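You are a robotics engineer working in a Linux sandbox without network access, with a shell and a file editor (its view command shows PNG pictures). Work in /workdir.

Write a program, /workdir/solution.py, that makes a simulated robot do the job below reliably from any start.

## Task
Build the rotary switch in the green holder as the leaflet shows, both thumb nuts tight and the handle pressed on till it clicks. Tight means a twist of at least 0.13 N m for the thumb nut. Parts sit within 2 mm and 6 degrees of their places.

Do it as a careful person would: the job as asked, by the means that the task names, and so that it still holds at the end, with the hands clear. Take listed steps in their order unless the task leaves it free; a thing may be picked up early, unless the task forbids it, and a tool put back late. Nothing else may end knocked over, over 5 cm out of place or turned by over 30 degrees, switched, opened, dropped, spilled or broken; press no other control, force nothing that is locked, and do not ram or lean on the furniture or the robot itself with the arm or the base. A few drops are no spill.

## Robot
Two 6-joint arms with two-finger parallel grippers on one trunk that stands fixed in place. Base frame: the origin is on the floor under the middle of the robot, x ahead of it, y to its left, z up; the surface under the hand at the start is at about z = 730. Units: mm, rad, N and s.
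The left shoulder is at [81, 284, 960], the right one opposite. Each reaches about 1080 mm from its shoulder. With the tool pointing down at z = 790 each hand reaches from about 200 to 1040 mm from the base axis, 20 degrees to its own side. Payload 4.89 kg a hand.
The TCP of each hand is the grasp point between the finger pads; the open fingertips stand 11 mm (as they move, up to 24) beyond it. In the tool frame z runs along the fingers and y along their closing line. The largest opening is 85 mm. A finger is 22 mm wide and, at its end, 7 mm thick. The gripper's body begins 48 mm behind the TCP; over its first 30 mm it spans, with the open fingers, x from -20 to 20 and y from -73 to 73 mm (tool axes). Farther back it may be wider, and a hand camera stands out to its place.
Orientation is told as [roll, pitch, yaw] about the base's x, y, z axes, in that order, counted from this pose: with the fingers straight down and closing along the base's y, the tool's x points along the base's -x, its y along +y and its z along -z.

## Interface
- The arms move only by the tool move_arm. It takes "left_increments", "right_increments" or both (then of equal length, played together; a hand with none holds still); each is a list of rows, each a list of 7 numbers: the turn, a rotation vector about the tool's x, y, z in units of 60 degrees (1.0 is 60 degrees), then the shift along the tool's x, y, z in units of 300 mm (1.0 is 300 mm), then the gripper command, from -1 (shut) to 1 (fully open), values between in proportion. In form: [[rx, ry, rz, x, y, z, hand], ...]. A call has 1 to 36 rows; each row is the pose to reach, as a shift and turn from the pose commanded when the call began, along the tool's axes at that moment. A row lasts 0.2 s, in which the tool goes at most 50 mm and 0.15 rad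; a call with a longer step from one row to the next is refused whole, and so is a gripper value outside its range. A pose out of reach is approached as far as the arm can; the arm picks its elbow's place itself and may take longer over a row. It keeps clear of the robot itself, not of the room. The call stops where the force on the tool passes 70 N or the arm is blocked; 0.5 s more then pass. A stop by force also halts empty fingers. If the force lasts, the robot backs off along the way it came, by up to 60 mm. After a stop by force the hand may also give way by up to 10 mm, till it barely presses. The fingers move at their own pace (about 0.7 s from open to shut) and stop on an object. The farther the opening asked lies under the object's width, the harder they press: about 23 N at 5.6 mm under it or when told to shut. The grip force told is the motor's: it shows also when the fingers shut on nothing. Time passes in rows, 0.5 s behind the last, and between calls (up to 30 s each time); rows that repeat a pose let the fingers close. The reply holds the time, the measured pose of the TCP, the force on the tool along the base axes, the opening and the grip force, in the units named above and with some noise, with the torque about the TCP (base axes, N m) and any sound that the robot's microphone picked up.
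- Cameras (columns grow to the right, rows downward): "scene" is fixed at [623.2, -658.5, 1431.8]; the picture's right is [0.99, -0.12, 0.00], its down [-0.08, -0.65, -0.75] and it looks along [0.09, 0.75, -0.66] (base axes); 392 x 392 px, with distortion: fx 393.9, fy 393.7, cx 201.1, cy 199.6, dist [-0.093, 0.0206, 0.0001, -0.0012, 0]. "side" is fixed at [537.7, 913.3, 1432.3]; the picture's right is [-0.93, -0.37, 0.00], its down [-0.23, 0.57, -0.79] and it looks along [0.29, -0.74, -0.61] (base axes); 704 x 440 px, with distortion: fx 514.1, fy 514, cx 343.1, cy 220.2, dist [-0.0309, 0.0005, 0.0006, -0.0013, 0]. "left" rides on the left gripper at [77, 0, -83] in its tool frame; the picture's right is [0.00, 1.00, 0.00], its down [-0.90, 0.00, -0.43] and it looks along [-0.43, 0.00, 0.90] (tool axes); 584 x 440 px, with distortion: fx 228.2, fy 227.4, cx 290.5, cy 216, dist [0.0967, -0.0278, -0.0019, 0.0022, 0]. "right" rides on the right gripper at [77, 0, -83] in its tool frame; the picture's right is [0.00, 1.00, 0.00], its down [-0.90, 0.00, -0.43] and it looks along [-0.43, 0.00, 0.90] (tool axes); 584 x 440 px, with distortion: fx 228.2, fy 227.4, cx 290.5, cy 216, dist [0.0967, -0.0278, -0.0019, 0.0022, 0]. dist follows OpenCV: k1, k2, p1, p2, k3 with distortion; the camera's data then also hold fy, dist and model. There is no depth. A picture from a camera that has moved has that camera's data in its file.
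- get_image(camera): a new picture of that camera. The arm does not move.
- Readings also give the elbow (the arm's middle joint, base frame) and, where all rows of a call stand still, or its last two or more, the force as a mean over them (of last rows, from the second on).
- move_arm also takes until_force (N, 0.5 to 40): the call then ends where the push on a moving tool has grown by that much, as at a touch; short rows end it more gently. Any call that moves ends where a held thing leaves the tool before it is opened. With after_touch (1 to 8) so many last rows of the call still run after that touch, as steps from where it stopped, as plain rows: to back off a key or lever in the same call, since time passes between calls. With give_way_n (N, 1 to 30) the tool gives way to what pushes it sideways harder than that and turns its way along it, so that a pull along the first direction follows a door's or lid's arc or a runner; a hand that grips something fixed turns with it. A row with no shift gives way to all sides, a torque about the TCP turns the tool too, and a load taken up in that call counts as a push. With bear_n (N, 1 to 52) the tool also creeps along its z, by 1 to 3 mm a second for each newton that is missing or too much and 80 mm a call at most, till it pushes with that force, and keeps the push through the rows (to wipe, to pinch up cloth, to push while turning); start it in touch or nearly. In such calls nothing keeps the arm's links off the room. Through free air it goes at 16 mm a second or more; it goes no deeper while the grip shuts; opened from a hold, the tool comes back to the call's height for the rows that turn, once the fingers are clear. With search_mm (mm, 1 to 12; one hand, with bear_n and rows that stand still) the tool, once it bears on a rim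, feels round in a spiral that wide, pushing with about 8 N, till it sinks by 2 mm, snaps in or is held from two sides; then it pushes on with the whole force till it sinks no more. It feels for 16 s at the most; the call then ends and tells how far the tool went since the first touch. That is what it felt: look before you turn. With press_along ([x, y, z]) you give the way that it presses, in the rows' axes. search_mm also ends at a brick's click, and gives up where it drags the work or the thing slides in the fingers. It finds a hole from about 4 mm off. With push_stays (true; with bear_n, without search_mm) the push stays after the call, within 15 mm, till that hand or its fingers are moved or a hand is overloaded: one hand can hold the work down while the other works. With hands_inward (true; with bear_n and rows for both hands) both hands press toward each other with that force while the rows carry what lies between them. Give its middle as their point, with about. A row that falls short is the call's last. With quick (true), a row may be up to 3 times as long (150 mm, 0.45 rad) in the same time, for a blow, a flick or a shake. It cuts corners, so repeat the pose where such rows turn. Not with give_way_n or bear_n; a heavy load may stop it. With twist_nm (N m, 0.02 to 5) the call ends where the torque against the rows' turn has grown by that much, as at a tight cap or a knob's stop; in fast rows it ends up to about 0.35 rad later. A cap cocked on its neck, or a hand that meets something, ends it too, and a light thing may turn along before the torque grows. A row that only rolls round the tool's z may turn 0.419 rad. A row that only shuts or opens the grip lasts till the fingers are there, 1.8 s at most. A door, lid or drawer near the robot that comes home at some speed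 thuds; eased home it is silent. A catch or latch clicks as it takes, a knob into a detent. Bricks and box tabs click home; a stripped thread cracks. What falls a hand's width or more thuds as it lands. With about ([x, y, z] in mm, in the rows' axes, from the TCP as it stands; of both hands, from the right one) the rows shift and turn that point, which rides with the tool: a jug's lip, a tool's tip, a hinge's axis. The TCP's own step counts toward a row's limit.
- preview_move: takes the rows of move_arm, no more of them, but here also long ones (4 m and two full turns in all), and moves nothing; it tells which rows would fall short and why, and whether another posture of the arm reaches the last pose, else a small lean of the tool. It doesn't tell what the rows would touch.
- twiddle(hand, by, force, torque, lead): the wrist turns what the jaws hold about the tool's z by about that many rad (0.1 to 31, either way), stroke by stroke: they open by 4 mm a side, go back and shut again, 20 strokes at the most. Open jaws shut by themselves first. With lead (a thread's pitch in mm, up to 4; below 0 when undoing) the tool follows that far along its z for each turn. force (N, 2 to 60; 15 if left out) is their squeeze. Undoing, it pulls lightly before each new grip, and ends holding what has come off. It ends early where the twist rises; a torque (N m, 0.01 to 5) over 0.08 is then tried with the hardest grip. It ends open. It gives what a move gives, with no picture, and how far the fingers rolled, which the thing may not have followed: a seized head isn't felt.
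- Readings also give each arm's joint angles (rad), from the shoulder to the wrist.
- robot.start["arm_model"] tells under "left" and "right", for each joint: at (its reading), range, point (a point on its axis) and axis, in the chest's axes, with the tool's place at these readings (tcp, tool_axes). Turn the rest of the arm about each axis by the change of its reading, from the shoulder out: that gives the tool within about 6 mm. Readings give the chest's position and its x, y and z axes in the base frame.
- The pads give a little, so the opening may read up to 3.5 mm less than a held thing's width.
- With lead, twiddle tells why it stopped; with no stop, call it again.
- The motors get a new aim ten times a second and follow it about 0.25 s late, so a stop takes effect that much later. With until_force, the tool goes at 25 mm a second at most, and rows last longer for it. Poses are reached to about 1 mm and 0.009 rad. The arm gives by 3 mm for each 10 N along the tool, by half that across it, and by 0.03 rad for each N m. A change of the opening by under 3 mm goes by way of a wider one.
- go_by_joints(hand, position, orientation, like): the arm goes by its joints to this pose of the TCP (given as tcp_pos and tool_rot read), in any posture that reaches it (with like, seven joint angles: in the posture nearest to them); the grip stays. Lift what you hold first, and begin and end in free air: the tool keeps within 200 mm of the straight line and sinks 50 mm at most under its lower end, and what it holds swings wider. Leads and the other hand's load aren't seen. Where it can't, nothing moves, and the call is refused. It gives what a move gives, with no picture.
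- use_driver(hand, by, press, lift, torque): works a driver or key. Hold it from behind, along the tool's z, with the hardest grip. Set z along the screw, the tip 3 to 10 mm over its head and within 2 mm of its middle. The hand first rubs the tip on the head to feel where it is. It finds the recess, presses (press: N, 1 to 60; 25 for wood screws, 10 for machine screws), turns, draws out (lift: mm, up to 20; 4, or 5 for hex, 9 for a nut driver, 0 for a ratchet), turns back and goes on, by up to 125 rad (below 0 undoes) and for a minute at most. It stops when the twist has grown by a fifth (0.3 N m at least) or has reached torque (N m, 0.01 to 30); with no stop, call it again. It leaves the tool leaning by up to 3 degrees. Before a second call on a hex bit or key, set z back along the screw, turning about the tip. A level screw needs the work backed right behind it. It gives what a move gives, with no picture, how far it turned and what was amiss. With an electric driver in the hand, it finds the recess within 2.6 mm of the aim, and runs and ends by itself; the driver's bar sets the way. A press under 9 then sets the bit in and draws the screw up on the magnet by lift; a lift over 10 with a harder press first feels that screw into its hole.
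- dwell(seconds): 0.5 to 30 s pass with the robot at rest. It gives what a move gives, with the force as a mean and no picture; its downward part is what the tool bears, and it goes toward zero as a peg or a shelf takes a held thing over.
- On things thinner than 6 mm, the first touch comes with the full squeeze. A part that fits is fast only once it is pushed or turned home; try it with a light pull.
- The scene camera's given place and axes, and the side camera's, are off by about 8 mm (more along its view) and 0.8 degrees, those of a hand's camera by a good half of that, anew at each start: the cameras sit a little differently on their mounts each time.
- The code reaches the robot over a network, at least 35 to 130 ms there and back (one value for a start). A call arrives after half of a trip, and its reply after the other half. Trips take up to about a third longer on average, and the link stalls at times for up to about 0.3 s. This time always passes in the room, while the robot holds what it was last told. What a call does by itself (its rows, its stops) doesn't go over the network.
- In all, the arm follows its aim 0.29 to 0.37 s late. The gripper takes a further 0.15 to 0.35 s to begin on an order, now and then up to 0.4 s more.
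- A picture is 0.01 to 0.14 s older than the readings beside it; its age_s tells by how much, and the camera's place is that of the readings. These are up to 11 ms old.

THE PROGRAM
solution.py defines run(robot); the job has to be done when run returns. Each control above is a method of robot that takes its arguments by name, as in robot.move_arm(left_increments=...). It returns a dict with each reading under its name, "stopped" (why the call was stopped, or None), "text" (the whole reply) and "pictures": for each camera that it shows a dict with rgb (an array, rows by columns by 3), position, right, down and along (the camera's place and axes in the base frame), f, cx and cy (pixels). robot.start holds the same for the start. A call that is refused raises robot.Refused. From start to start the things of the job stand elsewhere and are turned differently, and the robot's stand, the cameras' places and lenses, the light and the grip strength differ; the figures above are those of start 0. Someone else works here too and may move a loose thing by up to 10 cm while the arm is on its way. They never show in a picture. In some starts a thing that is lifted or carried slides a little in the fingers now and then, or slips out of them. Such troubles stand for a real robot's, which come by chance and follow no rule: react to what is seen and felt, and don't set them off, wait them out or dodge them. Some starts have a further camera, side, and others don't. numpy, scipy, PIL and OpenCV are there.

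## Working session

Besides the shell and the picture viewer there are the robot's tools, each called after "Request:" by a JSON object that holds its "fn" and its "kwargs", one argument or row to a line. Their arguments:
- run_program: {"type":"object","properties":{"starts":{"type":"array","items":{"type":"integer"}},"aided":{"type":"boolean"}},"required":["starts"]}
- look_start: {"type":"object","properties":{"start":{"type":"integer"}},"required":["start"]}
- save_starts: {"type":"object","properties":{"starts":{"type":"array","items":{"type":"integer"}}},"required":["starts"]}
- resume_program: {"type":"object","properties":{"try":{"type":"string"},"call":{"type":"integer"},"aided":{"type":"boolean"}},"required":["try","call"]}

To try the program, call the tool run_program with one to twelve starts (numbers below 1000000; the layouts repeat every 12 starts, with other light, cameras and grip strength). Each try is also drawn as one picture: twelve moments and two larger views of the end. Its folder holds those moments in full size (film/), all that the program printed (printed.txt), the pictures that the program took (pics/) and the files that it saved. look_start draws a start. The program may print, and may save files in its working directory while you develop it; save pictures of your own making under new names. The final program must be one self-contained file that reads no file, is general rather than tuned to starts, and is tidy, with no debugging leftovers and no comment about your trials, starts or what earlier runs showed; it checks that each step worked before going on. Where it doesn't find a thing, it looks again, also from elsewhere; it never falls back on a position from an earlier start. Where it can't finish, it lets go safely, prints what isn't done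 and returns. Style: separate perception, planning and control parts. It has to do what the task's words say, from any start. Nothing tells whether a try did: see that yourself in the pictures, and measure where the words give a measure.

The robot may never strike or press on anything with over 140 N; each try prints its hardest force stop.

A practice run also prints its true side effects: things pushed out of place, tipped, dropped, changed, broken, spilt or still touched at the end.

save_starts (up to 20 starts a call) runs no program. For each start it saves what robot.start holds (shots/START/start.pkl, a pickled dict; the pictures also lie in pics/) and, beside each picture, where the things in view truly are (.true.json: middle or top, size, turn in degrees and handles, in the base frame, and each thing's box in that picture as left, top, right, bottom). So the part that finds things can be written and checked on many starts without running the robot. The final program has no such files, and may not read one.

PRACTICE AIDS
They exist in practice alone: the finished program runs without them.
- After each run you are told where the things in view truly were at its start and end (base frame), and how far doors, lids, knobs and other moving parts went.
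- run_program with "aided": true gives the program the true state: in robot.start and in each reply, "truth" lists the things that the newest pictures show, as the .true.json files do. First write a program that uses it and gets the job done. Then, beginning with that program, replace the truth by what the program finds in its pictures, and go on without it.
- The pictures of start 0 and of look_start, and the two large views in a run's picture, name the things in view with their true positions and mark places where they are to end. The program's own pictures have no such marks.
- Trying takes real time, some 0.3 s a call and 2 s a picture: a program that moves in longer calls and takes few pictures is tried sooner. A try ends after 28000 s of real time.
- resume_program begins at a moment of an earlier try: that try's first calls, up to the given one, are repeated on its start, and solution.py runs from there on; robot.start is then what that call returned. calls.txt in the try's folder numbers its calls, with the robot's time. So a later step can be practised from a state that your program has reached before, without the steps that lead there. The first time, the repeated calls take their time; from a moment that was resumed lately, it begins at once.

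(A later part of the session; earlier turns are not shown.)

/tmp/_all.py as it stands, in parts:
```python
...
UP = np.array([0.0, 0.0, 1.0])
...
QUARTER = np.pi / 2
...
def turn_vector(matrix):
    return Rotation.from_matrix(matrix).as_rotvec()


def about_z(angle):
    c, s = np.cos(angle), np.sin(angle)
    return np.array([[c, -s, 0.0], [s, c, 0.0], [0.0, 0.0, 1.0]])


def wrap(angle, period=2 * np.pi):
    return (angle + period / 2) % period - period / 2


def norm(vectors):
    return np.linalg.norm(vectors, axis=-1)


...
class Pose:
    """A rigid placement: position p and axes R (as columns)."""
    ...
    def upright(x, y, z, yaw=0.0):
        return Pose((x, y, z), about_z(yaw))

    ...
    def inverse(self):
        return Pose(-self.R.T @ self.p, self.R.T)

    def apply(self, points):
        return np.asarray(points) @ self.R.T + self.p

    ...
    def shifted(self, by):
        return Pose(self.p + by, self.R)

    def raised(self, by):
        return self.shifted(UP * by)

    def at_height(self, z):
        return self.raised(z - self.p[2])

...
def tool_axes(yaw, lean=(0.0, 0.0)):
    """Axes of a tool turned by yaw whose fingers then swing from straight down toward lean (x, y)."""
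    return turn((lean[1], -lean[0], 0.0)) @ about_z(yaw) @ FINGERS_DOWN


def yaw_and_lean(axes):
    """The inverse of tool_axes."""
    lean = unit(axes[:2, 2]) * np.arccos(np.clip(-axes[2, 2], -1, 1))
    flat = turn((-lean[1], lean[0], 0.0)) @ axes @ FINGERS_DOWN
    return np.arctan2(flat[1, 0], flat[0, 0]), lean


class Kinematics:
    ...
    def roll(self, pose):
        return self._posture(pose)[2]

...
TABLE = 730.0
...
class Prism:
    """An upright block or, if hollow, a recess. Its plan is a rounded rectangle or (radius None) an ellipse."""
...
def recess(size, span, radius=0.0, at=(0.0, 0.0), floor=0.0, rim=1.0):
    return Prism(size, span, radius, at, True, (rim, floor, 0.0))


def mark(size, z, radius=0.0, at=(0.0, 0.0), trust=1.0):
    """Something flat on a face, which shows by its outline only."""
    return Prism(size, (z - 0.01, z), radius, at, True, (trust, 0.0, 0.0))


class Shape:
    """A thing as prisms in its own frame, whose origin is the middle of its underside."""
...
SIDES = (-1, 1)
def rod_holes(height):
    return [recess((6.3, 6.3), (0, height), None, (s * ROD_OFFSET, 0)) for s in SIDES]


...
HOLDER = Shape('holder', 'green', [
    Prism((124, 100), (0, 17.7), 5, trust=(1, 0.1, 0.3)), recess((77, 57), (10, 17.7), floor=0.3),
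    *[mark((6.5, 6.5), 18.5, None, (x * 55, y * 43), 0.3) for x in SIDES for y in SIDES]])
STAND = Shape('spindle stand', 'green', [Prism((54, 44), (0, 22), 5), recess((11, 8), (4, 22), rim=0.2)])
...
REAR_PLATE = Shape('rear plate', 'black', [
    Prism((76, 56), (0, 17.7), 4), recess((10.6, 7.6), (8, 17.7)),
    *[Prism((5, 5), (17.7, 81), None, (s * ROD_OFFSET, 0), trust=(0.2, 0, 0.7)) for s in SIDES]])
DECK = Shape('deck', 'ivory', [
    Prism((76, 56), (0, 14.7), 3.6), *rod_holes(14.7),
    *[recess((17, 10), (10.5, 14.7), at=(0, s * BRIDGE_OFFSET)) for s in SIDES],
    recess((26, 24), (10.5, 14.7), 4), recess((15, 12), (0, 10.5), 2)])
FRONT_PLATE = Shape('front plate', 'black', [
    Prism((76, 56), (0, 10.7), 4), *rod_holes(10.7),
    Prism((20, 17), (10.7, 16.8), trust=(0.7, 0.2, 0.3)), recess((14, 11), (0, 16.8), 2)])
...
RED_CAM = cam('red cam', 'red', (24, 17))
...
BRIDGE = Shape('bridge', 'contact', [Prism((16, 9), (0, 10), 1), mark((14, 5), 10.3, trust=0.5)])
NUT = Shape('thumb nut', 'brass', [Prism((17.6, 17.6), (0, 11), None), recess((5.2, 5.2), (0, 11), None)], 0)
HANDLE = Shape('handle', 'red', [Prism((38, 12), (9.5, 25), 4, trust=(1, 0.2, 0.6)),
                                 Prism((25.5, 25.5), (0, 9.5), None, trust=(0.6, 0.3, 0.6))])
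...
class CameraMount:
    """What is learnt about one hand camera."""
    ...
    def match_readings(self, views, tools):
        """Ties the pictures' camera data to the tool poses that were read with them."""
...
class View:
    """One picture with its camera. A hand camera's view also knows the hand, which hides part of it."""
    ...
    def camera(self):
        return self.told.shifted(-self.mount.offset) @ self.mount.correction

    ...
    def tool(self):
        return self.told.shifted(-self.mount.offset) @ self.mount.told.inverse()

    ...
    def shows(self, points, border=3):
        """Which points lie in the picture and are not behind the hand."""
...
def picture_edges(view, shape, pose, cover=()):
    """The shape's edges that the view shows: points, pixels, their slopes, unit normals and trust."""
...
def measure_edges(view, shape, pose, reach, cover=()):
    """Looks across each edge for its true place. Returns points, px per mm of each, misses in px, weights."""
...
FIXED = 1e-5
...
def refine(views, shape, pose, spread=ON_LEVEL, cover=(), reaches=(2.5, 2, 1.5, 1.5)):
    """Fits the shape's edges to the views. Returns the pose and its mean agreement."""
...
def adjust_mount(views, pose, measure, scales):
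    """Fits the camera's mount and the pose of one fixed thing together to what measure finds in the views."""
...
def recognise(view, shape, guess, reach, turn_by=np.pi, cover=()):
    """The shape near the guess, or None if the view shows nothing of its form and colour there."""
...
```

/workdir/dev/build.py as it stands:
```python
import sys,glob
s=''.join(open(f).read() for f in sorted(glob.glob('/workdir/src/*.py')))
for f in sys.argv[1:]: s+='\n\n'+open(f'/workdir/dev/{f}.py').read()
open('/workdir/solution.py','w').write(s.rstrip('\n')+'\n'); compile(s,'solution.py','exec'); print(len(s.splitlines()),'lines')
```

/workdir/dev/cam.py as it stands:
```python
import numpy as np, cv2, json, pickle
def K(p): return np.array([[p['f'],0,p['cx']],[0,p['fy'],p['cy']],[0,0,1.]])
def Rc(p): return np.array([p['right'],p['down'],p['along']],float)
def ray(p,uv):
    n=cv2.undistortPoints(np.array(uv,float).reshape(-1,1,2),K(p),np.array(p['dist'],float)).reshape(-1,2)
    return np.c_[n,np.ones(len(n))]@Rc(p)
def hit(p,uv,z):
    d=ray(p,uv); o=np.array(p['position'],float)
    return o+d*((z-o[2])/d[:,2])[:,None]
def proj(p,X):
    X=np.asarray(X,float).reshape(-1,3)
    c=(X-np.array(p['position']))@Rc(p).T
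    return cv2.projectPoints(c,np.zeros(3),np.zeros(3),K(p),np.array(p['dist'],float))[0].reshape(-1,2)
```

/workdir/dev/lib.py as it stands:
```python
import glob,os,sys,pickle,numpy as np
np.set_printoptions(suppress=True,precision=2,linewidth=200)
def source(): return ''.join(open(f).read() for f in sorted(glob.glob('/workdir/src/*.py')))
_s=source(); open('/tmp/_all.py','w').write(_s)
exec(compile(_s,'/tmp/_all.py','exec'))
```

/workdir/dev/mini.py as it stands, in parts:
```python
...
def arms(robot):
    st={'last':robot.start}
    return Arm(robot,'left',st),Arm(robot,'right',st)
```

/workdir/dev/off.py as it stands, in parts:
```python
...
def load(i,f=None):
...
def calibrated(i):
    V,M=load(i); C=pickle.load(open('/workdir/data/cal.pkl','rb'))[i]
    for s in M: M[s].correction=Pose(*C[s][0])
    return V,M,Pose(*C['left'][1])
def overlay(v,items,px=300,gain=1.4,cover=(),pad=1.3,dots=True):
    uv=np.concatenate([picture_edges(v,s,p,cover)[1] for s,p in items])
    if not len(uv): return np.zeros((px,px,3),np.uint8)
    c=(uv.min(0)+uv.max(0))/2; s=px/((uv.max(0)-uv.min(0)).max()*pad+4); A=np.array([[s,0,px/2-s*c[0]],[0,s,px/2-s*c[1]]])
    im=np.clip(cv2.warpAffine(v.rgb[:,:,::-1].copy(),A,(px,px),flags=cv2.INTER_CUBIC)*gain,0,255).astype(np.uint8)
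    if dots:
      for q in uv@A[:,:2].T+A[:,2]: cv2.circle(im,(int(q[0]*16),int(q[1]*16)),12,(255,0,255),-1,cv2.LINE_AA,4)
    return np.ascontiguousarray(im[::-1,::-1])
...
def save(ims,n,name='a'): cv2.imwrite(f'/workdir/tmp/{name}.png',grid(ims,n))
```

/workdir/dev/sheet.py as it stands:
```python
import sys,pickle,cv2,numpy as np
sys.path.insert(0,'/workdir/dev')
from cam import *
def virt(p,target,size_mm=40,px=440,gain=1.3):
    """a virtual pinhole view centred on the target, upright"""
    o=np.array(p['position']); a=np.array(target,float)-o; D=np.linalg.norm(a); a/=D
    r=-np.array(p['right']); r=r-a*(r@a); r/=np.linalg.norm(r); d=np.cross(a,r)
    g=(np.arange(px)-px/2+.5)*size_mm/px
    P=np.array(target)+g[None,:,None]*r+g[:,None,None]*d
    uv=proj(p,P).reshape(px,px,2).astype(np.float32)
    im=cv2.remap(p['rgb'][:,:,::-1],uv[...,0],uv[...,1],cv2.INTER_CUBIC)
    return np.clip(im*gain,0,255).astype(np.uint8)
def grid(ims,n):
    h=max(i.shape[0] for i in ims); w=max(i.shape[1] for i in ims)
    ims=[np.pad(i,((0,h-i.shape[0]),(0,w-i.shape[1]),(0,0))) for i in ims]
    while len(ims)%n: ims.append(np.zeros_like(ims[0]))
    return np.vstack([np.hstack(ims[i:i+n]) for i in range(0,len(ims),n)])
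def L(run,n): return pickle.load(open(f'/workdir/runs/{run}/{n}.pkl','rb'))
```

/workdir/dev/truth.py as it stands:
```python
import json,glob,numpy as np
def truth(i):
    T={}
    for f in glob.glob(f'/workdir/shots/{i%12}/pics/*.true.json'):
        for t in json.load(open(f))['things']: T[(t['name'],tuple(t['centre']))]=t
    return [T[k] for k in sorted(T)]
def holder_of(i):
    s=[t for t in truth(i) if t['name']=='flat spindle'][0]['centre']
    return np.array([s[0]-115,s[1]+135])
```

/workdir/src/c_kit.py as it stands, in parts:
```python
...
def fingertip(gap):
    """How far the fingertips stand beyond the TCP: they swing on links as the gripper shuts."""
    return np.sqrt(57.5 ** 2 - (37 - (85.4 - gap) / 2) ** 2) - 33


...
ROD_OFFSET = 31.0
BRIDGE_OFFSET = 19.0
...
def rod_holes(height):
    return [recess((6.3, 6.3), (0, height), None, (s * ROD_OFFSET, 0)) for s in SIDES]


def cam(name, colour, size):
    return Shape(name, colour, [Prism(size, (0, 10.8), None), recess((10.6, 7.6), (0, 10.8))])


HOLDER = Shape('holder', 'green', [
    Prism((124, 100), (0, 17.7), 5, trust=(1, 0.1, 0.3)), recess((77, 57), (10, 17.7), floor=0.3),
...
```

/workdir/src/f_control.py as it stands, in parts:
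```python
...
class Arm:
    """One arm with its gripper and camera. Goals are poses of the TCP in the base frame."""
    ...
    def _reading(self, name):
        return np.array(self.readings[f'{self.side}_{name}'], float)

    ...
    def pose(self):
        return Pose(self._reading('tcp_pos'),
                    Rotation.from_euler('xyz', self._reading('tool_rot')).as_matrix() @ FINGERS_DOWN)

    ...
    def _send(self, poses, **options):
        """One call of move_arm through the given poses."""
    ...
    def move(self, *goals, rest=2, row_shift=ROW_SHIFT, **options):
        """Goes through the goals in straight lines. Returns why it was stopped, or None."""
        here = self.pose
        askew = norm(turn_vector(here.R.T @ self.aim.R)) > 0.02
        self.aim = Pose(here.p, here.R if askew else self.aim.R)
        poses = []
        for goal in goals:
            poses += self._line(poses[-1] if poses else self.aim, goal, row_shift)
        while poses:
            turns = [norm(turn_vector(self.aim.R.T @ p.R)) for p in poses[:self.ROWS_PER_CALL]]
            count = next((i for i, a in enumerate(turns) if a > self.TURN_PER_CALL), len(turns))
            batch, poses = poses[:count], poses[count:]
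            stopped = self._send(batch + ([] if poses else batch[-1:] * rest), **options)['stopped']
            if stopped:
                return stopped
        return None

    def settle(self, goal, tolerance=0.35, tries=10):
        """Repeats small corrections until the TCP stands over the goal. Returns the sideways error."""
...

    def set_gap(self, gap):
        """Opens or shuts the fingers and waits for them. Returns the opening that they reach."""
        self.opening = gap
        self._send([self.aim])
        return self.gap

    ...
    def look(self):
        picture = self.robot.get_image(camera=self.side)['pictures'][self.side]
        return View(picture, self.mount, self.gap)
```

View /workdir/tmp/a.png

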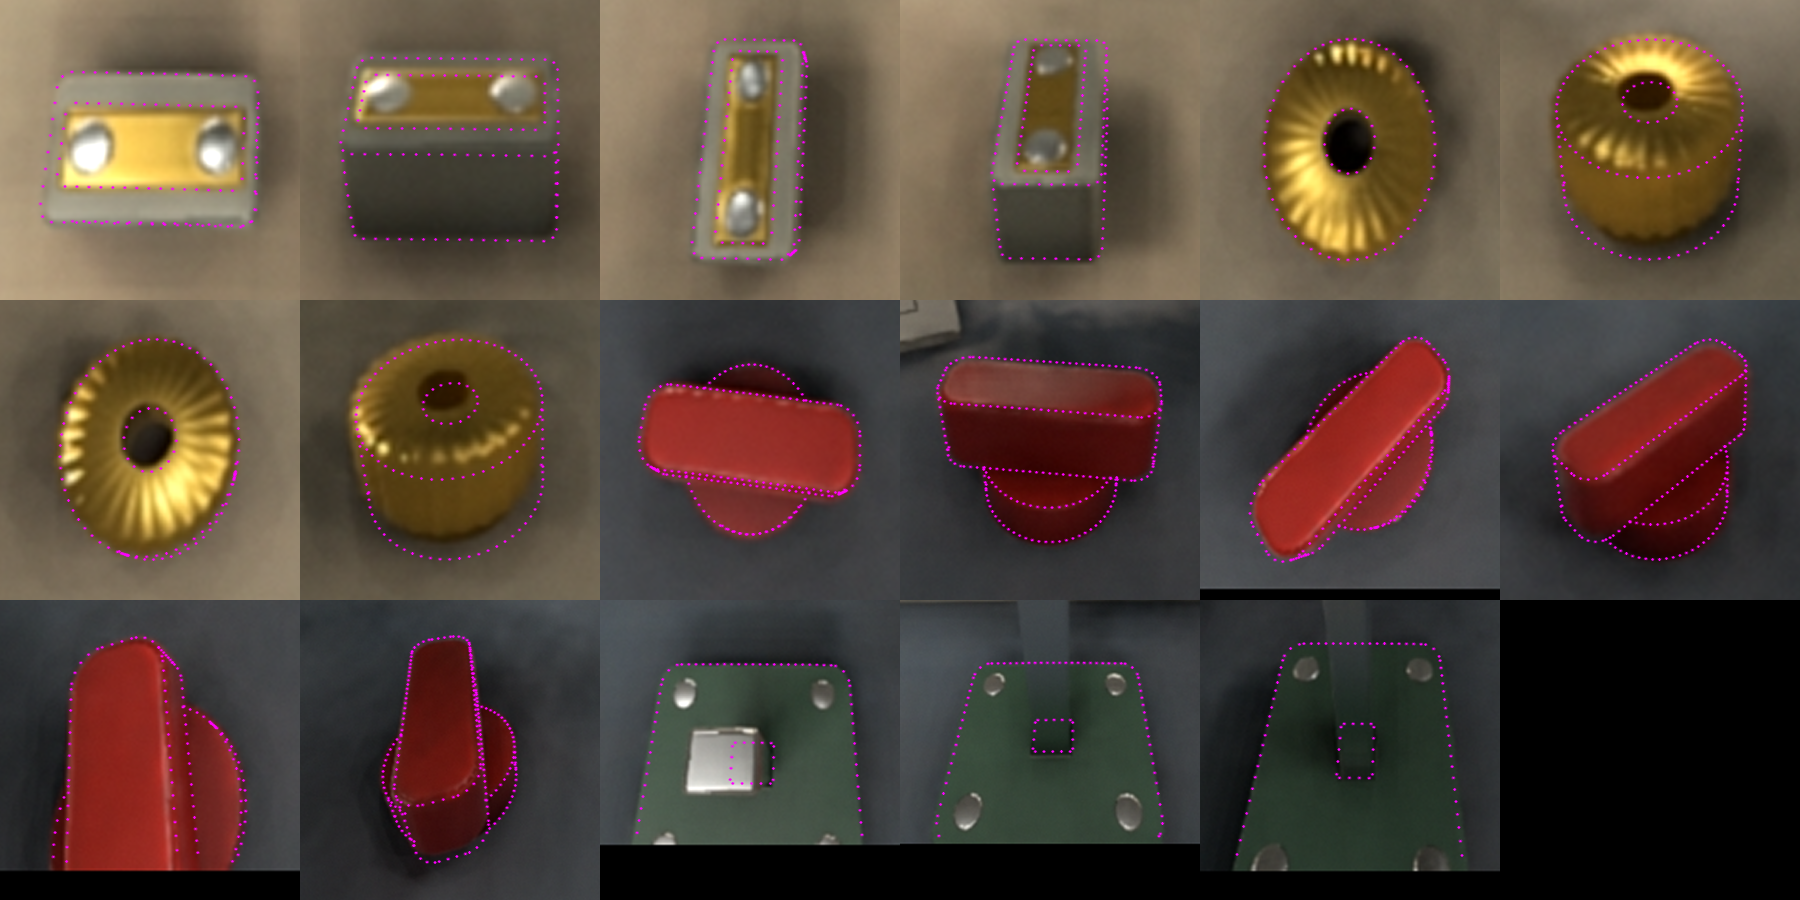

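```bash
cd /workdir/dev; cat > t_dims.py <<'E'
from off import *
from sheet import L
def closeups(n,ks,side):
    m=CameraMount(); m.offset=np.array([1.04,.63,0] if side=='right' else [-.12,.46,0]); C=pickle.load(open('/workdir/data/cal.pkl','rb'))[2]; m.correction=Pose(*C[side][0])
    return [View(p,m,p['gap']) for p in (L('005_start2',f'{n}_{k}') for k in ks)]
def groups(shape,count):
    G=[]
    for i in range(12):
        V,M,H=calibrated(i); F,_=pickle.load(open(f'/workdir/data/find{i}.pkl','rb')); P=[]
        if shape is STAND: P=[Pose.upright(H.p[0]+115,H.p[1]-135,TABLE,QUARTER)]
        for f in sorted(F,key=lambda f:-f[3]):
            if f[0]==shape.name and f[3]>.55 and all(norm(p.p-f[1])>10 for p in P): P.append(Pose.upright(*f[1],f[2]))
        for p in P:
            vs=[v for n,v in V.items() if n[:3] in('sur','cal') and norm(v.camera.p-p.p)<290 and v.shows(p.apply(shape.skin)).all()]
            if len(vs)>1: G.append([vs[:4],p,1])
    return sorted(G,key=lambda g:-len(g[0]))[:count]
def quality(sh,G,keep=False):
    q=0
    for g in G:
        p,_=refine(g[0],sh,g[1],reaches=(2,1.5))
        for v in g[0]:
            _,_,miss,w=measure_edges(v,sh,p,1.5); q+=g[2]*(w*np.exp(-(miss/(.5*g[2]**.5))**2)).sum()/max(picture_edges(v,sh,p)[4].sum(),.1)
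        if keep: g[1]=p
    return q/sum(g[2]*len(g[0]) for g in G)
def fit(make,d,G,steps=(1,.5,.25)):
    d=np.array(d,float); quality(make(d),G,True); best=quality(make(d),G,True); print(make(d).name,'start',round(best,3))
    for st in steps:
        for k in range(len(d)):
            for sg in (1,-1):
                moved=False
                while True:
                    e=d.copy(); e[k]+=sg*st; q=quality(make(e),G)
                    if q>best+5e-4: d=e; best=quality(make(d),G,True); moved=True
                    else: break
                if moved: break
    print(make(d).name,d,round(best,3),flush=True); return make(d)
J={
'bridge':(BRIDGE,lambda d:Shape('bridge','contact',[Prism((d[0],d[1]),(0,d[2]),1),mark((d[3],d[4]),d[5],trust=.7),*[mark((d[6],d[6]),d[8],None,(s*d[7],0),.4) for s in SIDES]]),[16,9,10.5,14,4.5,11,3.5,4.8,11.5],('bridge',range(4),'right'),(384,-250.5,730,1.01)),
'nut':(NUT,lambda d:Shape('thumb nut','brass',[Prism((d[0],d[0]),(d[3],d[1]),None),recess((d[2],d[2]),(0,d[1]+d[4]),None)],0),[17.6,12.5,5.2,1,.5],('nut',range(4),'right'),(662,-335.5,730,0)),
'handle':(HANDLE,lambda d:Shape('handle','red',[Prism((d[0],d[1]),(d[2],d[3]),d[4],trust=(1,.2,.6)),Prism((d[5],d[5]),(0,d[2]),None,trust=(.6,.3,.6))]),[38,12,9.5,25,4,25.5],('handle',range(4),'right'),(775,-165.8,730,1.127)),
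'stand':(STAND,lambda d:Shape('spindle stand','green',[Prism((d[0],d[1]),(0,d[2]),d[3]),*[mark((d[6],d[6]),d[2]+.8,None,(x*d[4],y*d[5]),.6) for x in SIDES for y in SIDES]]),[54,44,22,5,19,14,6],('spindle',range(3),'right'),(755.3,-80,730,QUARTER)),
'holder':(HOLDER,lambda d:Shape('holder','green',[Prism((d[0],d[1]),(0,d[2]),5,trust=(1,.1,.3)),recess((d[3],d[4]),(d[5],d[2]),floor=.3),*[mark((d[8],d[8]),d[2]+.8,None,(x*d[6],y*d[7]),.3) for x in SIDES for y in SIDES]]),[124,100,17.7,77,57,10,55,43,6.5],('holder',range(5),'left'),(640,55,730,QUARTER)),
'deck':(DECK,lambda d:Shape('deck','ivory',[Prism((d[0],d[1]),(0,d[2]),3.6),*[recess((d[3],d[3]),(0,d[2]),None,(s*d[4],0)) for s in SIDES],*[recess((d[5],d[6]),(d[8],d[2]),at=(0,s*d[7]),floor=.3) for s in SIDES],recess((d[9],d[10]),(d[11],d[2]),4,floor=.3),recess((d[12],d[13]),(0,d[11]),2)]),[76,56,14.7,6.3,31,17,10,19,10.5,26,24,10.5,15,12],('deck',range(6),'left'),(573,352,730,np.radians(46))),
'front':(FRONT_PLATE,lambda d:Shape('front plate','black',[Prism((d[0],d[1]),(0,d[2]),4),*rod_holes(d[2]),Prism((d[3],d[4]),(d[2],d[5]),trust=(.7,.2,.3)),recess((d[6],d[7]),(0,d[5]),2)]),[76,56,10.7,20,17,16.8,14,11],('front',range(6),'left'),(743,202,730,np.radians(161))),
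'rear':(REAR_PLATE,lambda d:Shape('rear plate','black',[Prism((d[0],d[1]),(0,d[2]),4),recess((d[3],d[4]),(8,d[2])),*[Prism((d[5],d[5]),(d[2],d[7]),None,(s*d[6],0),trust=(.2,0,.7)) for s in SIDES]]),[76,56,17.7,10.6,7.6,5,31,81],('rear',range(5),'left'),(706,354,730,np.radians(150))),
'rcam':(RED_CAM,lambda d:Shape('red cam','red',[Prism((d[0],d[1]),(0,d[2]),None),recess((d[3],d[4]),(0,d[2]))]),[24,17,10.8,10.6,7.6],('rcam',range(4),'left'),(670,199,730,np.radians(89))),
}
if __name__=='__main__':
  ims=[]
  for k in sys.argv[2:]:
    sh,make,d,cu,P=J[k]; G=([] if k=='holder' else groups(sh,5))+[[closeups(*cu),Pose.upright(*P),3]]
    s=fit(make,d,G,(.5,.25)); ims+=[overlay(v,[(s,G[-1][1])],300,1.1) for v in G[-1][0][:3]]
  save(ims,6,sys.argv[1])
E
export OMP_NUM_THREADS=1 OPENBLAS_NUM_THREADS=1; time (python t_dims.py a bridge nut handle stand & python t_dims.py b holder deck front rear rcam; wait)
```

```text
holder start 0.781
holder [125.   100.    17.7   77.5   57.25   9.5   54.5   43.     6.5 ] 0.825
bridge start 0.594
bridge [15.5   9.   10.5  13.25  4.5  11.5   3.75  4.8  11.5 ] 0.616
thumb nut start 0.454
thumb nut [17.1  12.    4.95  3.    0.75] 0.59
deck start 0.755
deck [75.75 56.   14.95  6.05 31.   17.   10.   19.   10.5  26.   24.25 10.5  14.75 12.  ] 0.789
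handle start 0.511
handle [37.   11.    9.25 25.    3.5  25.75] 0.618
front plate start 0.671
front plate [76.   55.75 10.95 19.5  16.75 17.05 14.   11.  ] 0.691
spindle stand start 0.432
spindle stand [55.   45.   21.75  5.25 19.5  15.5   6.25] 0.643
rear plate start 0.734
rear plate [76.   56.   17.7  10.6   7.35  4.5  31.   79.75] 0.753
red cam start 0.669
red cam [23.75 17.   10.8  10.6   7.6 ] 0.678
real	1m2.786s
user	1m38.621s
sys	0m6.738s
```

View /workdir/tmp/a.png

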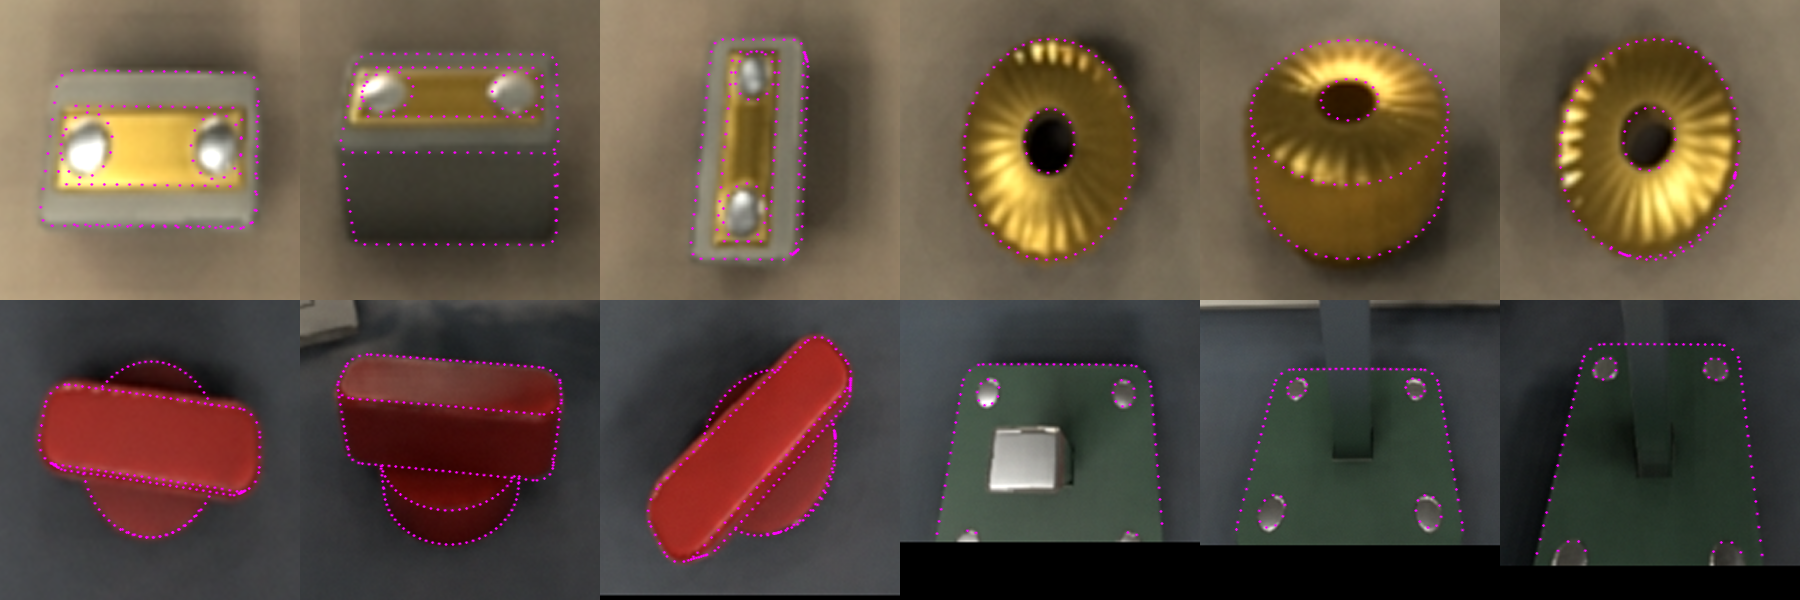

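```bash
cd /workdir/dev; cat > t_tmp.py <<'E'
from off import *
sets=[]
for i in range(0,12,2):
    V,M,H=calibrated(i)
    for s in M: sets.append([[v for n,v in V.items() if n.startswith('cal_'+s)],H])
make=lambda d:Shape('holder','green',[Prism((d[0],d[1]),(0,d[2]),5,trust=(1,.1,.3)),recess((d[3],d[4]),(d[5],d[2]),floor=.3),*[mark((d[8],d[8]),d[2]+.8,None,(x*d[6],y*d[7]),.3) for x in SIDES for y in SIDES]])
def Q(d):
    sh=make(d); q=[]
    for S in sets:
        S[1]=adjust_mount(S[0],S[1],lambda v,p,r:measure_edges(v,sh,p,r),(1.5,1.5))
        for v in S[0]:
            _,_,miss,w=measure_edges(v,sh,S[1],1.5); q.append((w*np.exp(-(miss/.4)**2)).sum()/picture_edges(v,sh,S[1])[4].sum())
    return np.mean(q)
d=np.array([124.5,100,17.8,77.25,57.25,9.75,54.5,43,6.5]); best=Q(d); print(best)
for st in (.4,.2):
  for k in range(8):
    for sg in (1,-1):
        moved=False
        while True:
            e=d.copy(); e[k]+=sg*st; q=Q(e)
            if q>best+5e-4: d,best,moved=e,q,True
            else: break
        if moved: break
  print(d,best,flush=True)
E
OMP_NUM_THREADS=1 python t_tmp.py
```

```text
0.6646672169073424
[124.5  100.    17.8   77.25  56.85  10.15  54.5   43.     6.5 ] 0.6813101522520675
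[124.5   99.8   17.8   77.05  56.85  10.15  54.5   43.     6.5 ] 0.6879734293944141
```

```bash
cd /workdir/src; python - <<'E'
s=open('c_kit.py').read()
a=s.index("HOLDER = Shape(")
s=s[:a]+'''def screws(at, z):
    return [mark((6.4, 6.4), z + 0.8, None, (x * at[0], y * at[1]), 0.4) for x in SIDES for y in SIDES]


HOLDER = Shape('holder', 'green', [Prism((124.5, 99.8), (0, 17.8), 5, trust=(1, 0.1, 0.3)),
                                   recess((77, 57), (10, 17.8), floor=0.3), *screws((54.5, 43), 17.8)])
STAND = Shape('spindle stand', 'green', [Prism((55, 45), (0, 21.8), 5), *screws((19.5, 15.5), 21.8)])
SPINDLE = Shape('spindle', 'steel', [Prism((10, 7), (0, 87.5), trust=(0.5, 0.0, 1.0))])
REAR_PLATE = Shape('rear plate', 'black', [
    Prism((76, 56), (0, 17.8), 4), recess((10.6, 7.5), (8, 17.8)),
    *[Prism((4.6, 4.6), (17.8, 80.5), None, (s * ROD_OFFSET, 0), trust=(0.2, 0, 0.7)) for s in SIDES]])
DECK = Shape('deck', 'ivory', [
    Prism((75.8, 56), (0, 14.9), 3.6), *rod_holes(14.9),
    *[recess((17, 10), (10.5, 14.9), at=(0, s * BRIDGE_OFFSET)) for s in SIDES],
    recess((26, 24.2), (10.5, 14.9), 4), recess((14.8, 12), (0, 10.5), 2)])
FRONT_PLATE = Shape('front plate', 'black', [
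    Prism((76, 55.8), (0, 10.9), 4), *rod_holes(10.9),
    Prism((19.6, 16.8), (10.9, 17), trust=(0.7, 0.2, 0.3)), recess((14, 11), (0, 17), 2)])
MARKING_PLATE = Shape('marking plate', 'yellow', [Prism((40, 52), (0, 7.8), 4), recess((21, 18), (0, 7.8))])
RED_CAM = cam('red cam', 'red', (23.8, 17))
YELLOW_CAM = cam('yellow cam', 'yellow', (19, 21.8))
BLUE_CAM = cam('blue cam', 'blue', (21.8, 20))
BRIDGE = Shape('bridge', 'contact', [Prism((15.7, 9), (0, 10.6), 1), mark((13.4, 4.6), 11.3, trust=0.8),
                                     *[mark((3.6, 3.6), 11.6, None, (s * 4.8, 0), 0.3) for s in SIDES]])
NUT = Shape('thumb nut', 'brass', [Prism((17.2, 17.2), (3, 12), None), mark((5, 5), 12.7, None)], 0)
HANDLE = Shape('handle', 'red', [Prism((37, 11.2), (9.3, 25), 3.5, trust=(1, 0.2, 0.6)),
                                 Prism((25.7, 25.7), (0, 9.3), None, trust=(0.6, 0.3, 0.6))])

'''
s=s.replace("recess((6.3, 6.3)","recess((6.1, 6.1)")
open('c_kit.py','w').write(s)
s=open('f_control.py').read()
s=s.replace('''        here = self.pose
        askew = norm(turn_vector(here.R.T @ self.aim.R)) > 0.02
        self.aim = Pose(here.p, here.R if askew else self.aim.R)
        poses = []
''','''        miss = self.aim.inverse() @ self.pose
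        if norm(miss.p) > 7 or norm(turn_vector(miss.R)) > 0.03:
            self.aim = self.pose
        poses = []
''')
s=s.replace('''    def set_gap(''','''    def shift(self, by, **options):
        return self.move(self.aim.shifted(by), **options)

    def set_gap(''')
open('f_control.py','w').write(s)
E
cat > /workdir/dev/x_common.py <<'E'
import pickle,os,sys,json,glob
np.set_printoptions(suppress=True,precision=2,linewidth=200)
HOLDERS=[(840,105),(790,55),(640,55),(790,155),(790,-45),(740,5),(640,55),(790,5),(840,5),(790,105),(840,-45),(790,5)]
SAVED={}
def keep(name,v,arm):
    pickle.dump(dict(v.raw,tcp=arm.pose.p,R=arm.pose.R,gap=arm.gap,side=arm.side,
        mount=[arm.mount.told.p,arm.mount.told.R,arm.mount.offset,arm.mount.correction.p,arm.mount.correction.R]),open(name+'.pkl','wb'))
def _look(self,name=None):
    pic=self.robot.get_image(camera=self.side)['pictures'][self.side]
    v=View(pic,self.mount,self.gap); v.raw=pic
    if name: keep(name,v,self)
    return v
Arm.look=_look
def known_mounts(arms,i):
    D=pickle.load(open(f'/workdir/data/s{i}.pkl','rb')); C=pickle.load(open('/workdir/data/cal.pkl','rb'))[i]
    for s,a in arms.items():
        ps=[p for n,p in D.items() if n.startswith('cal_'+s)]
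        a.mount.match_readings([View(p) for p in ps],[Pose(p['tcp'],p['R']) for p in ps]); a.mount.correction=Pose(*C[s][0])
    return Pose(*C['left'][1])
def known_parts(i):
    F,_=pickle.load(open(f'/workdir/data/find{i}.pkl','rb')); out={}
    for f in sorted(F,key=lambda f:-f[3]):
        if f[3]>.45 and all(norm(p.p-f[1])>15 for l in out.values() for p in l): out.setdefault(f[0],[]).append(Pose.upright(*f[1],f[2]))
    return out
def brief(a,tag):
    t=a.readings['text']; extra=[l for l in t.split('\n') if not l.startswith(('left_','right_','time','chest'))]
    print(f"  [{a.readings['time']}] {tag}: p",a.pose.p,'F',a.force,'T',a._reading('torque'),'gap',a.gap,a._reading('finger_force'),' '.join(extra)[:260])
E
cat > /workdir/dev/x_mech.py <<'E'
def hold_of(closing,width,tip,offset=0.0,flip=0):
    R=tool_axes((QUARTER if closing=='x' else 0)+flip*np.pi)
    return Pose(R[:,0]*offset+UP*(tip+fingertip(width)),R)
class M:
    def __init__(s,robot):
        s.i=int(os.getcwd().split('start')[-1].split('_')[0])%12
        s.arms={k:Arm(robot,k) for k in ('left','right')}; s.H=known_mounts(s.arms,s.i); s.parts=known_parts(s.i); s.n=0
        s.park={k:Pose((420,470*g,1050),tool_axes(0)) for k,g in (('left',1),('right',-1))}
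        for a in s.arms.values(): a.opening=a.gap if a.gap>80 else 0
    def use(s,side):
        for k,a in s.arms.items():
            if k!=side and norm(a.pose.p-s.park[k].p)>30: a.move(s.park[k])
        return s.arms[side]
    def pick(s,sh,P,closing,width,tip,offset=0.0,side=None,opening=16,T=None):
        s.n+=1; s.tag=f'{s.n:02d}_{sh.name.replace(" ","_")}'
        a=s.use(side or ('left' if P.p[1]>60 else 'right')); print(s.tag,a.side)
        best=min(((abs(a.kinematics.roll(P@hold_of(closing,width,tip,offset,f))),f) for f in (0,1)))[1]
        hold=hold_of(closing,width,tip,offset,best); G=P@hold
        a.opening=min(85,width+opening+8)
        hover=G.at_height(TABLE+sh.height+25+fingertip(a.opening))
        a.move(G.at_height(885),hover,rest=3)
        v=a.look(s.tag+'_pre')
        if sh is not SPINDLE:
            f=recognise(v,sh,P,4,.2); print('  seen',f.pose.p-P.p,round(np.degrees(wrap(f.pose.yaw-P.yaw)),1),round(f.score,2)); P=f.pose; G=P@hold
        a.settle(G.at_height(hover.p[2]),1.0,3)
        a.shift(UP*(G.p[2]-a.pose.p[2]),until_force=8); e=a.settle(G,.5,6); brief(a,'at grip')
        a.set_gap(0); brief(a,'gripped')
        held=a.pose.inverse()@P; held.p[1]=0
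        a.shift(UP*15,row_shift=10); v=a.look(s.tag+'_lift')
        a.move(a.aim.at_height(TABLE+115+held.p[2]))
        s.a,s.held,s.sh,s.width=a,held,sh,width
    def over(s,T,entry,flip=None):
        a=s.a
        c=[T@Pose(R=about_z(k*np.pi))@s.held.inverse() for k in ((0,1) if flip is None else (flip,))]
        G=min(c,key=lambda g:abs(a.kinematics.roll(g))); G.R=tool_axes(yaw_and_lean(G.R)[0])
        a.move(G.at_height(a.aim.p[2]),G.raised(TABLE+entry+8-T.p[2]),rest=3)
        v=a.look(s.tag+'_held'); exp=v.tool@s.held
        p,sc=refine([v],s.sh,exp,(3,3,FIXED,FIXED,FIXED,.05)); d=v.tool.inverse()@p
        print('  held expected',s.held.p,'seen',d.p,np.degrees(turn_vector(s.held.R.T@d.R)),round(sc,2))
        s.G=G; s.T=T; s.entry=entry
    def down(s,off=(0,0,0),force=6):
        a=s.a; E=s.G.raised(TABLE+s.entry+2-s.T.p[2]).shifted(off); e=a.settle(E,.3,14); print('  settled',round(e,2))
        st=a.shift(UP*(s.G.p[2]-3-a.pose.p[2]),until_force=force); brief(a,'down'); print('  rel',a.pose.p-s.G.p)
        return a.pose.p[2]-s.G.p[2]
    def search(s,mm=3,n=10):
        a=s.a; a._send([a.aim]*3,bear_n=n,search_mm=mm); brief(a,'search'); print('  rel',a.pose.p-s.G.p)
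        return a.pose.p[2]-s.G.p[2]
    def release(s,by=6):
        a=s.a; a.set_gap(s.width+by); brief(a,'released'); a.move(a.aim.at_height(875)); a.set_gap(85)
        v=a.look(s.tag+'_post'); p,sc=refine([v],s.sh,s.T,(3,3,3,.05,.05,.05),reaches=(4,3,2,1.5,1.5)); d=s.T.inverse()@p
        print('  placed',d.p,np.degrees(turn_vector(d.R)),round(sc,2))
    def at(s,x,y,z,yaw=0): return s.H@Pose.upright(x,y,z,yaw)
def run(robot):
    m=M(robot); P=m.parts
    m.pick(REAR_PLATE,P['rear plate'][0],'y',56,9.5); m.over(m.at(0,0,10),18)
    if m.down()>2: m.search()
    m.release()
    m.pick(SPINDLE,Pose.upright(m.H.p[0]+115,m.H.p[1]-135,734,QUARTER),'x',10,68); m.over(m.at(0,0,16),28)
    if m.down()>8: m.search()
    m.release(10)
    m.pick(DECK,P['deck'][0],'y',56,6); m.over(m.at(0,0,28),108)
    if m.down()>15: m.search()
    m.release()
    m.pick(RED_CAM,P['red cam'][0],'y',17,5.5); m.over(m.at(0,0,38.5),108)
    if m.down()>15: m.search()
    m.release()
E
cd /workdir/dev; python build.py x_common x_mech
```

```text
968 lines
```

Request:
{"fn": "run_program", "kwargs": {
  "starts": [2]
}}

```text
start 2: the program ran to its end; ended at 170 s after 136 calls; force stops 0; side effects: none; picture: runs/009_start2/film.png
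truly, at the start (base frame, mm): rear plate middle [706.0, 354.0, 771.0], turned 150.0 degrees; flat spindle middle [755.0, -80.0, 778.0], turned -90.0 degrees; contact deck middle [573.0, 352.0, 737.0], turned 46.0 degrees; red cam middle [670.0, 199.0, 735.0], turned 89.0 degrees; contact bridge middle [563.0, -116.0, 735.0], turned -67.0 degrees; contact bridge middle [349.0, -163.0, 735.0], turned -50.0 degrees; contact deck middle [755.0, 41.0, 737.0], turned 13.0 degrees; yellow cam middle [583.0, -354.0, 735.0], turned 126.0 degrees; contact bridge middle [866.0, -223.0, 735.0], turned 52.0 degrees; contact bridge middle [595.0, -100.0, 735.0], turned 151.0 degrees; contact deck middle [831.0, 441.0, 737.0], turned 80.0 degrees; blue cam middle [537.0, -190.0, 735.0], turned 43.0 degrees; contact bridge middle [384.0, -251.0, 735.0], turned 59.0 degrees; contact bridge middle [537.0, -35.0, 735.0], turned -147.0 degrees; front plate middle [743.0, 202.0, 738.0], turned 161.0 degrees; marking plate middle [540.0, 67.0, 734.0], turned -75.0 degrees
truly, at the end (base frame, mm): rear plate middle [640.0, 55.0, 781.0], turned 90.0 degrees; flat spindle middle [640.0, 55.0, 789.0], turned -90.0 degrees; contact deck middle [641.0, 55.0, 765.0], turned -90.0 degrees; red cam middle [640.0, 55.0, 774.0], turned 90.0 degrees; contact bridge middle [563.0, -116.0, 735.0], turned -67.0 degrees; contact bridge middle [349.0, -163.0, 735.0], turned -50.0 degrees; contact deck middle [755.0, 41.0, 737.0], turned 13.0 degrees; yellow cam middle [583.0, -354.0, 735.0], turned 126.0 degrees; contact bridge middle [866.0, -223.0, 735.0], turned 52.0 degrees; contact bridge middle [595.0, -100.0, 735.0], turned 151.0 degrees; contact deck middle [831.0, 441.0, 737.0], turned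 80.0 degrees; blue cam middle [537.0, -190.0, 735.0], turned 43.0 degrees; contact bridge middle [384.0, -251.0, 735.0], turned 59.0 degrees; contact bridge middle [537.0, -35.0, 735.0], turned -147.0 degrees; front plate middle [744.0, 203.0, 738.0], turned 161.0 degrees; marking plate middle [540.0, 67.0, 734.0], turned -75.0 degrees
 joints allow a turn about the tool's z of: [2.443, -3.491] stopped in row 3 (right hand): the force on the tool changed by as much as was asked; the commanded pose now lies on the row's line, as far along as the tool got
  rel [ 0.1  -1.11 -1.2 ]
  [82.4] released: p [640.   53.9 837. ] F [1.1 0.  0.4] T [-0.01  0.01  0.  ] gap 20.2 0.0 right joints allow a turn about the tool's z of: [2.443, -3.491]
  placed [-0.68  0.52  2.81] [-1.06  0.06 -0.74] 0.57
03_deck left
  seen [ 0.13  0.02 -0.  ] -0.1 0.76
  [97.9] at grip: p [573.1 351.6 756. ] F [0.1 0.1 0.4] T [-0.02 -0.01  0.01] gap 80.4 0.0 left joints allow a turn about the tool's z of: [3.665, -2.269]
  [100.0] gripped: p [572.9 351.5 756. ] F [-0.2 -0.2  1.1] T [0.01 0.01 0.  ] gap 55.9 33.9 left joints allow a turn about the tool's z of: [3.665, -2.269]
  held expected [-0.14  0.   26.  ] seen [-0.19  0.03 26.  ] [-0.   -0.   -0.06] 0.71
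  settled 0.92
  [125.7] down: p [641.4  54.8 785.8] F [-2.1 -0.4 -1.1] T [0.04 0.04 0.  ] gap 55.9 33.6 left joints allow a turn about the tool's z of: [1.745, -4.189] stopped in row 3 (left hand): the force on the tool changed by as much as was asked; the commanded pose now lies on the row's line, as far along as the tool got
  rel [ 1.14 -0.29  1.8 ]
  [127.0] released: p [641.7  54.8 786. ] F [ 0.3 -0.4  0.7] T [0.02 0.02 0.02] gap 61.8 0.1 left joints allow a turn about the tool's z of: [1.745, -4.189]
  placed [-0.31 -0.74 -0.06] [-0.21 -0.01  0.02] 0.65
04_red_cam left
  seen [ 0.03 -0.32 -0.  ] 0.4 0.75
  [141.9] at grip: p [671.9 199.1 759.3] F [-0.2 -0.1 -0.7] T [-0.04  0.05  0.01] gap 41.3 0.0 left joints allow a turn about the tool's z of: [1.571, -4.363]
  [143.4] gripped: p [671.9 199.1 759.5] F [ 0.  -0.3 -0.1] T [ 0.02 -0.04  0.01] gap 16.8 33.9 left joints allow a turn about the tool's z of: [1.571, -4.363]
  held expected [-0.54  0.   29.5 ] seen [-0.46 -0.18 29.5 ] [-0.   -0.    0.31] 0.6
  settled 0.49
  [165.8] down: p [640.2  56.3 797.9] F [ 0.2 -0.2  1.3] T [ 0.01  0.   -0.01] gap 16.8 33.7 left joints allow a turn about the tool's z of: [1.745, -4.189] stopped in row 4 (left hand): the force on the tool changed by as much as was asked; the commanded pose now lies on the row's line, as far along as the tool got
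  rel [ 0.07  0.76 -0.1 ]
  [167.1] released: p [640.1  56.3 797.9] F [ 0.1  0.9 -0.2] T [-0.03  0.01 -0.01] gap 23.5 0.2 left joints allow a turn about the tool's z of: [1.745, -4.189]
  placed [ 0.14 -0.04  1.19] [0.16 1.06 1.81] 0.35
```

```bash
cd /workdir/runs; cat $(ls -d * | tail -1)/printed.txt
```

```text
01_rear_plate left
  seen [-0.43 -0.35 -0.  ] 0.3 0.6
  [16.0] at grip: p [705.  354.2 759.9] F [-0.9  0.2 -0.1] T [0.02 0.01 0.  ] gap 80.4 0.2 left joints allow a turn about the tool's z of: [2.269, -3.665]
  [18.1] gripped: p [705.  354.2 759.9] F [ 0.6  0.  -1.2] T [0.03 0.02 0.02] gap 56.0 33.5 left joints allow a turn about the tool's z of: [2.269, -3.665]
  held expected [-0.46  0.   29.9 ] seen [-1.1  -0.12 29.9 ] [ 0.   -0.   -0.26] 0.49
  settled 0.25
  [39.1] down: p [640.   55.5 769.8] F [0.5 0.1 3.2] T [-0.01  0.1  -0.02] gap 56.0 34.3 left joints allow a turn about the tool's z of: [1.745, -4.189]
  rel [-0.13 -0.02 -0.1 ]
  [40.8] released: p [640.   55.5 769.8] F [ 0.  -0.1  0. ] T [0.02 0.   0.04] gap 62.8 0.1 left joints allow a turn about the tool's z of: [1.745, -4.189]
  placed [-0.43  0.57 -1.11] [ 0.26  0.14 -0.2 ] 0.54
02_spindle right
  [59.2] at grip: p [754.9 -79.6 826.2] F [ 0.2  0.7 -0.5] T [ 0.02  0.   -0.03] gap 33.8 0.1 right joints allow a turn about the tool's z of: [2.793, -3.316]
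  [60.7] gripped: p [754.9 -79.6 826.2] F [-0.4 -0.1  0.4] T [0.01 0.   0.01] gap 10.0 33.9 right joints allow a turn about the tool's z of: [2.793, -3.316]
  held expected [-0.05  0.   92.2 ] seen [-0.2  -0.16 92.2 ] [ 0.    0.   -3.41] 0.38
  settled 1.62
  [81.1] down: p [640.   53.9 837. ] F [0.  0.7 1.3] T [0.04 0.03 0.01] gap 10.0 34.0 right joints allow a turn about the tool's z of: [2.443, -3.491] stopped in row 3 (right hand): the force on the tool changed by as much as was asked; the commanded pose now lies on the row's line, as far along as the tool got
  rel [ 0.1  -1.11 -1.2 ]
  [82.4] released: p [640.   53.9 837. ] F [1.1 0.  0.4] T [-0.01  0.01  0.  ] gap 20.2 0.0 right joints allow a turn about the tool's z of: [2.443, -3.491]
  placed [-0.68  0.52  2.81] [-1.06  0.06 -0.74] 0.57
03_deck left
  seen [ 0.13  0.02 -0.  ] -0.1 0.76
  [97.9] at grip: p [573.1 351.6 756. ] F [0.1 0.1 0.4] T [-0.02 -0.01  0.01] gap 80.4 0.0 left joints allow a turn about the tool's z of: [3.665, -2.269]
  [100.0] gripped: p [572.9 351.5 756. ] F [-0.2 -0.2  1.1] T [0.01 0.01 0.  ] gap 55.9 33.9 left joints allow a turn about the tool's z of: [3.665, -2.269]
  held expected [-0.14  0.   26.  ] seen [-0.19  0.03 26.  ] [-0.   -0.   -0.06] 0.71
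  settled 0.92
  [125.7] down: p [641.4  54.8 785.8] F [-2.1 -0.4 -1.1] T [0.04 0.04 0.  ] gap 55.9 33.6 left joints allow a turn about the tool's z of: [1.745, -4.189] stopped in row 3 (left hand): the force on the tool changed by as much as was asked; the commanded pose now lies on the row's line, as far along as the tool got
  rel [ 1.14 -0.29  1.8 ]
  [127.0] released: p [641.7  54.8 786. ] F [ 0.3 -0.4  0.7] T [0.02 0.02 0.02] gap 61.8 0.1 left joints allow a turn about the tool's z of: [1.745, -4.189]
  placed [-0.31 -0.74 -0.06] [-0.21 -0.01  0.02] 0.65
04_red_cam left
  seen [ 0.03 -0.32 -0.  ] 0.4 0.75
  [141.9] at grip: p [671.9 199.1 759.3] F [-0.2 -0.1 -0.7] T [-0.04  0.05  0.01] gap 41.3 0.0 left joints allow a turn about the tool's z of: [1.571, -4.363]
  [143.4] gripped: p [671.9 199.1 759.5] F [ 0.  -0.3 -0.1] T [ 0.02 -0.04  0.01] gap 16.8 33.9 left joints allow a turn about the tool's z of: [1.571, -4.363]
  held expected [-0.54  0.   29.5 ] seen [-0.46 -0.18 29.5 ] [-0.   -0.    0.31] 0.6
  settled 0.49
  [165.8] down: p [640.2  56.3 797.9] F [ 0.2 -0.2  1.3] T [ 0.01  0.   -0.01] gap 16.8 33.7 left joints allow a turn about the tool's z of: [1.745, -4.189] stopped in row 4 (left hand): the force on the tool changed by as much as was asked; the commanded pose now lies on the row's line, as far along as the tool got
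  rel [ 0.07  0.76 -0.1 ]
  [167.1] released: p [640.1  56.3 797.9] F [ 0.1  0.9 -0.2] T [-0.03  0.01 -0.01] gap 23.5 0.2 left joints allow a turn about the tool's z of: [1.745, -4.189]
  placed [ 0.14 -0.04  1.19] [0.16 1.06 1.81] 0.35
```

```bash
cd /workdir/dev; python - <<'E'
s=open('x_mech.py').read()
s=s[:s.index('def run(robot)')]
s=s.replace("a.opening=a.gap if a.gap>80 else 0","a.opening=85 if a.gap>80 else 0")
s=s.replace("        s.G=G; s.T=T; s.entry=entry","        s.G=G; s.T=T; s.entry=entry\n")
s=s.replace("""        G=min(c,key=lambda g:abs(a.kinematics.roll(g)));""","""        G=min(c,key=lambda g:abs(a.kinematics.roll(g)) if s.sh is not BRIDGE else -norm((g.p-s.H.p)[:2]));""")
s=s.replace("a.move(G.at_height(a.aim.p[2]),G.raised(TABLE+entry+8-T.p[2]),rest=3)","a.move(G.at_height(a.aim.p[2]),rest=3); a.settle(G.at_height(a.aim.p[2]),1,3); a.shift(UP*(G.p[2]+TABLE+entry+8-T.p[2]-a.pose.p[2]),until_force=6)")
s=s.replace("a.set_gap(s.width+by); brief(a,'released'); a.move(a.aim.at_height(875))","a.set_gap(s.width+by); a.move(a.aim.at_height(875))")
s=s.replace("; brief(a,'at grip')","").replace("; brief(a,'gripped')","; print('  gap',a.gap)")
open('x_mech.py','w').write(s)
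s=open('x_common.py').read()
s=s.replace("'time','chest')","'time','chest','left joints','right joints')").replace("[:260]","[:300].replace('the force on the tool changed by as much as was asked; the commanded pose now lies on the row\\'s line, as far along as the tool got','force')")
open('x_common.py','w').write(s)
E
cat > x_r2.py <<'E'
def run(robot):
    m=M(robot); P=m.parts; m.n=4; b=iter(P['bridge'])
    for k,camshape,cl,w in ((0,None,0,0),(1,YELLOW_CAM,'x',19),(2,BLUE_CAM,'y',20)):
        z=28+15*k
        if k:
            m.pick(DECK,P['deck'][k],'y',56,6); m.over(m.at(0,0,z),104)
            if m.down()>5: m.search()
            m.release()
            m.pick(camshape,P[camshape.name][0],cl,w,5.5); m.over(m.at(0,0,z+10.5),104)
            if m.down()>2: m.search()
            m.release()
        for sd in SIDES:
            m.pick(BRIDGE,next(b),'x',16,5.5,-6.5); m.over(m.at(0,19*sd,z+10.5),z+15)
            if m.down()>2: m.search()
            m.release(5)
    m.pick(FRONT_PLATE,P['front plate'][0],'y',56,3); m.over(m.at(0,0,73),104)
    if m.down()>5: m.search()
    m.release()
E
python build.py x_common x_mech x_r2; tail -3 ../runs/009_start2/calls.txt
```

```text
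975 lines
134 168.6 s move_arm
135 170.3 s move_arm
136 170.4 s get_image
```

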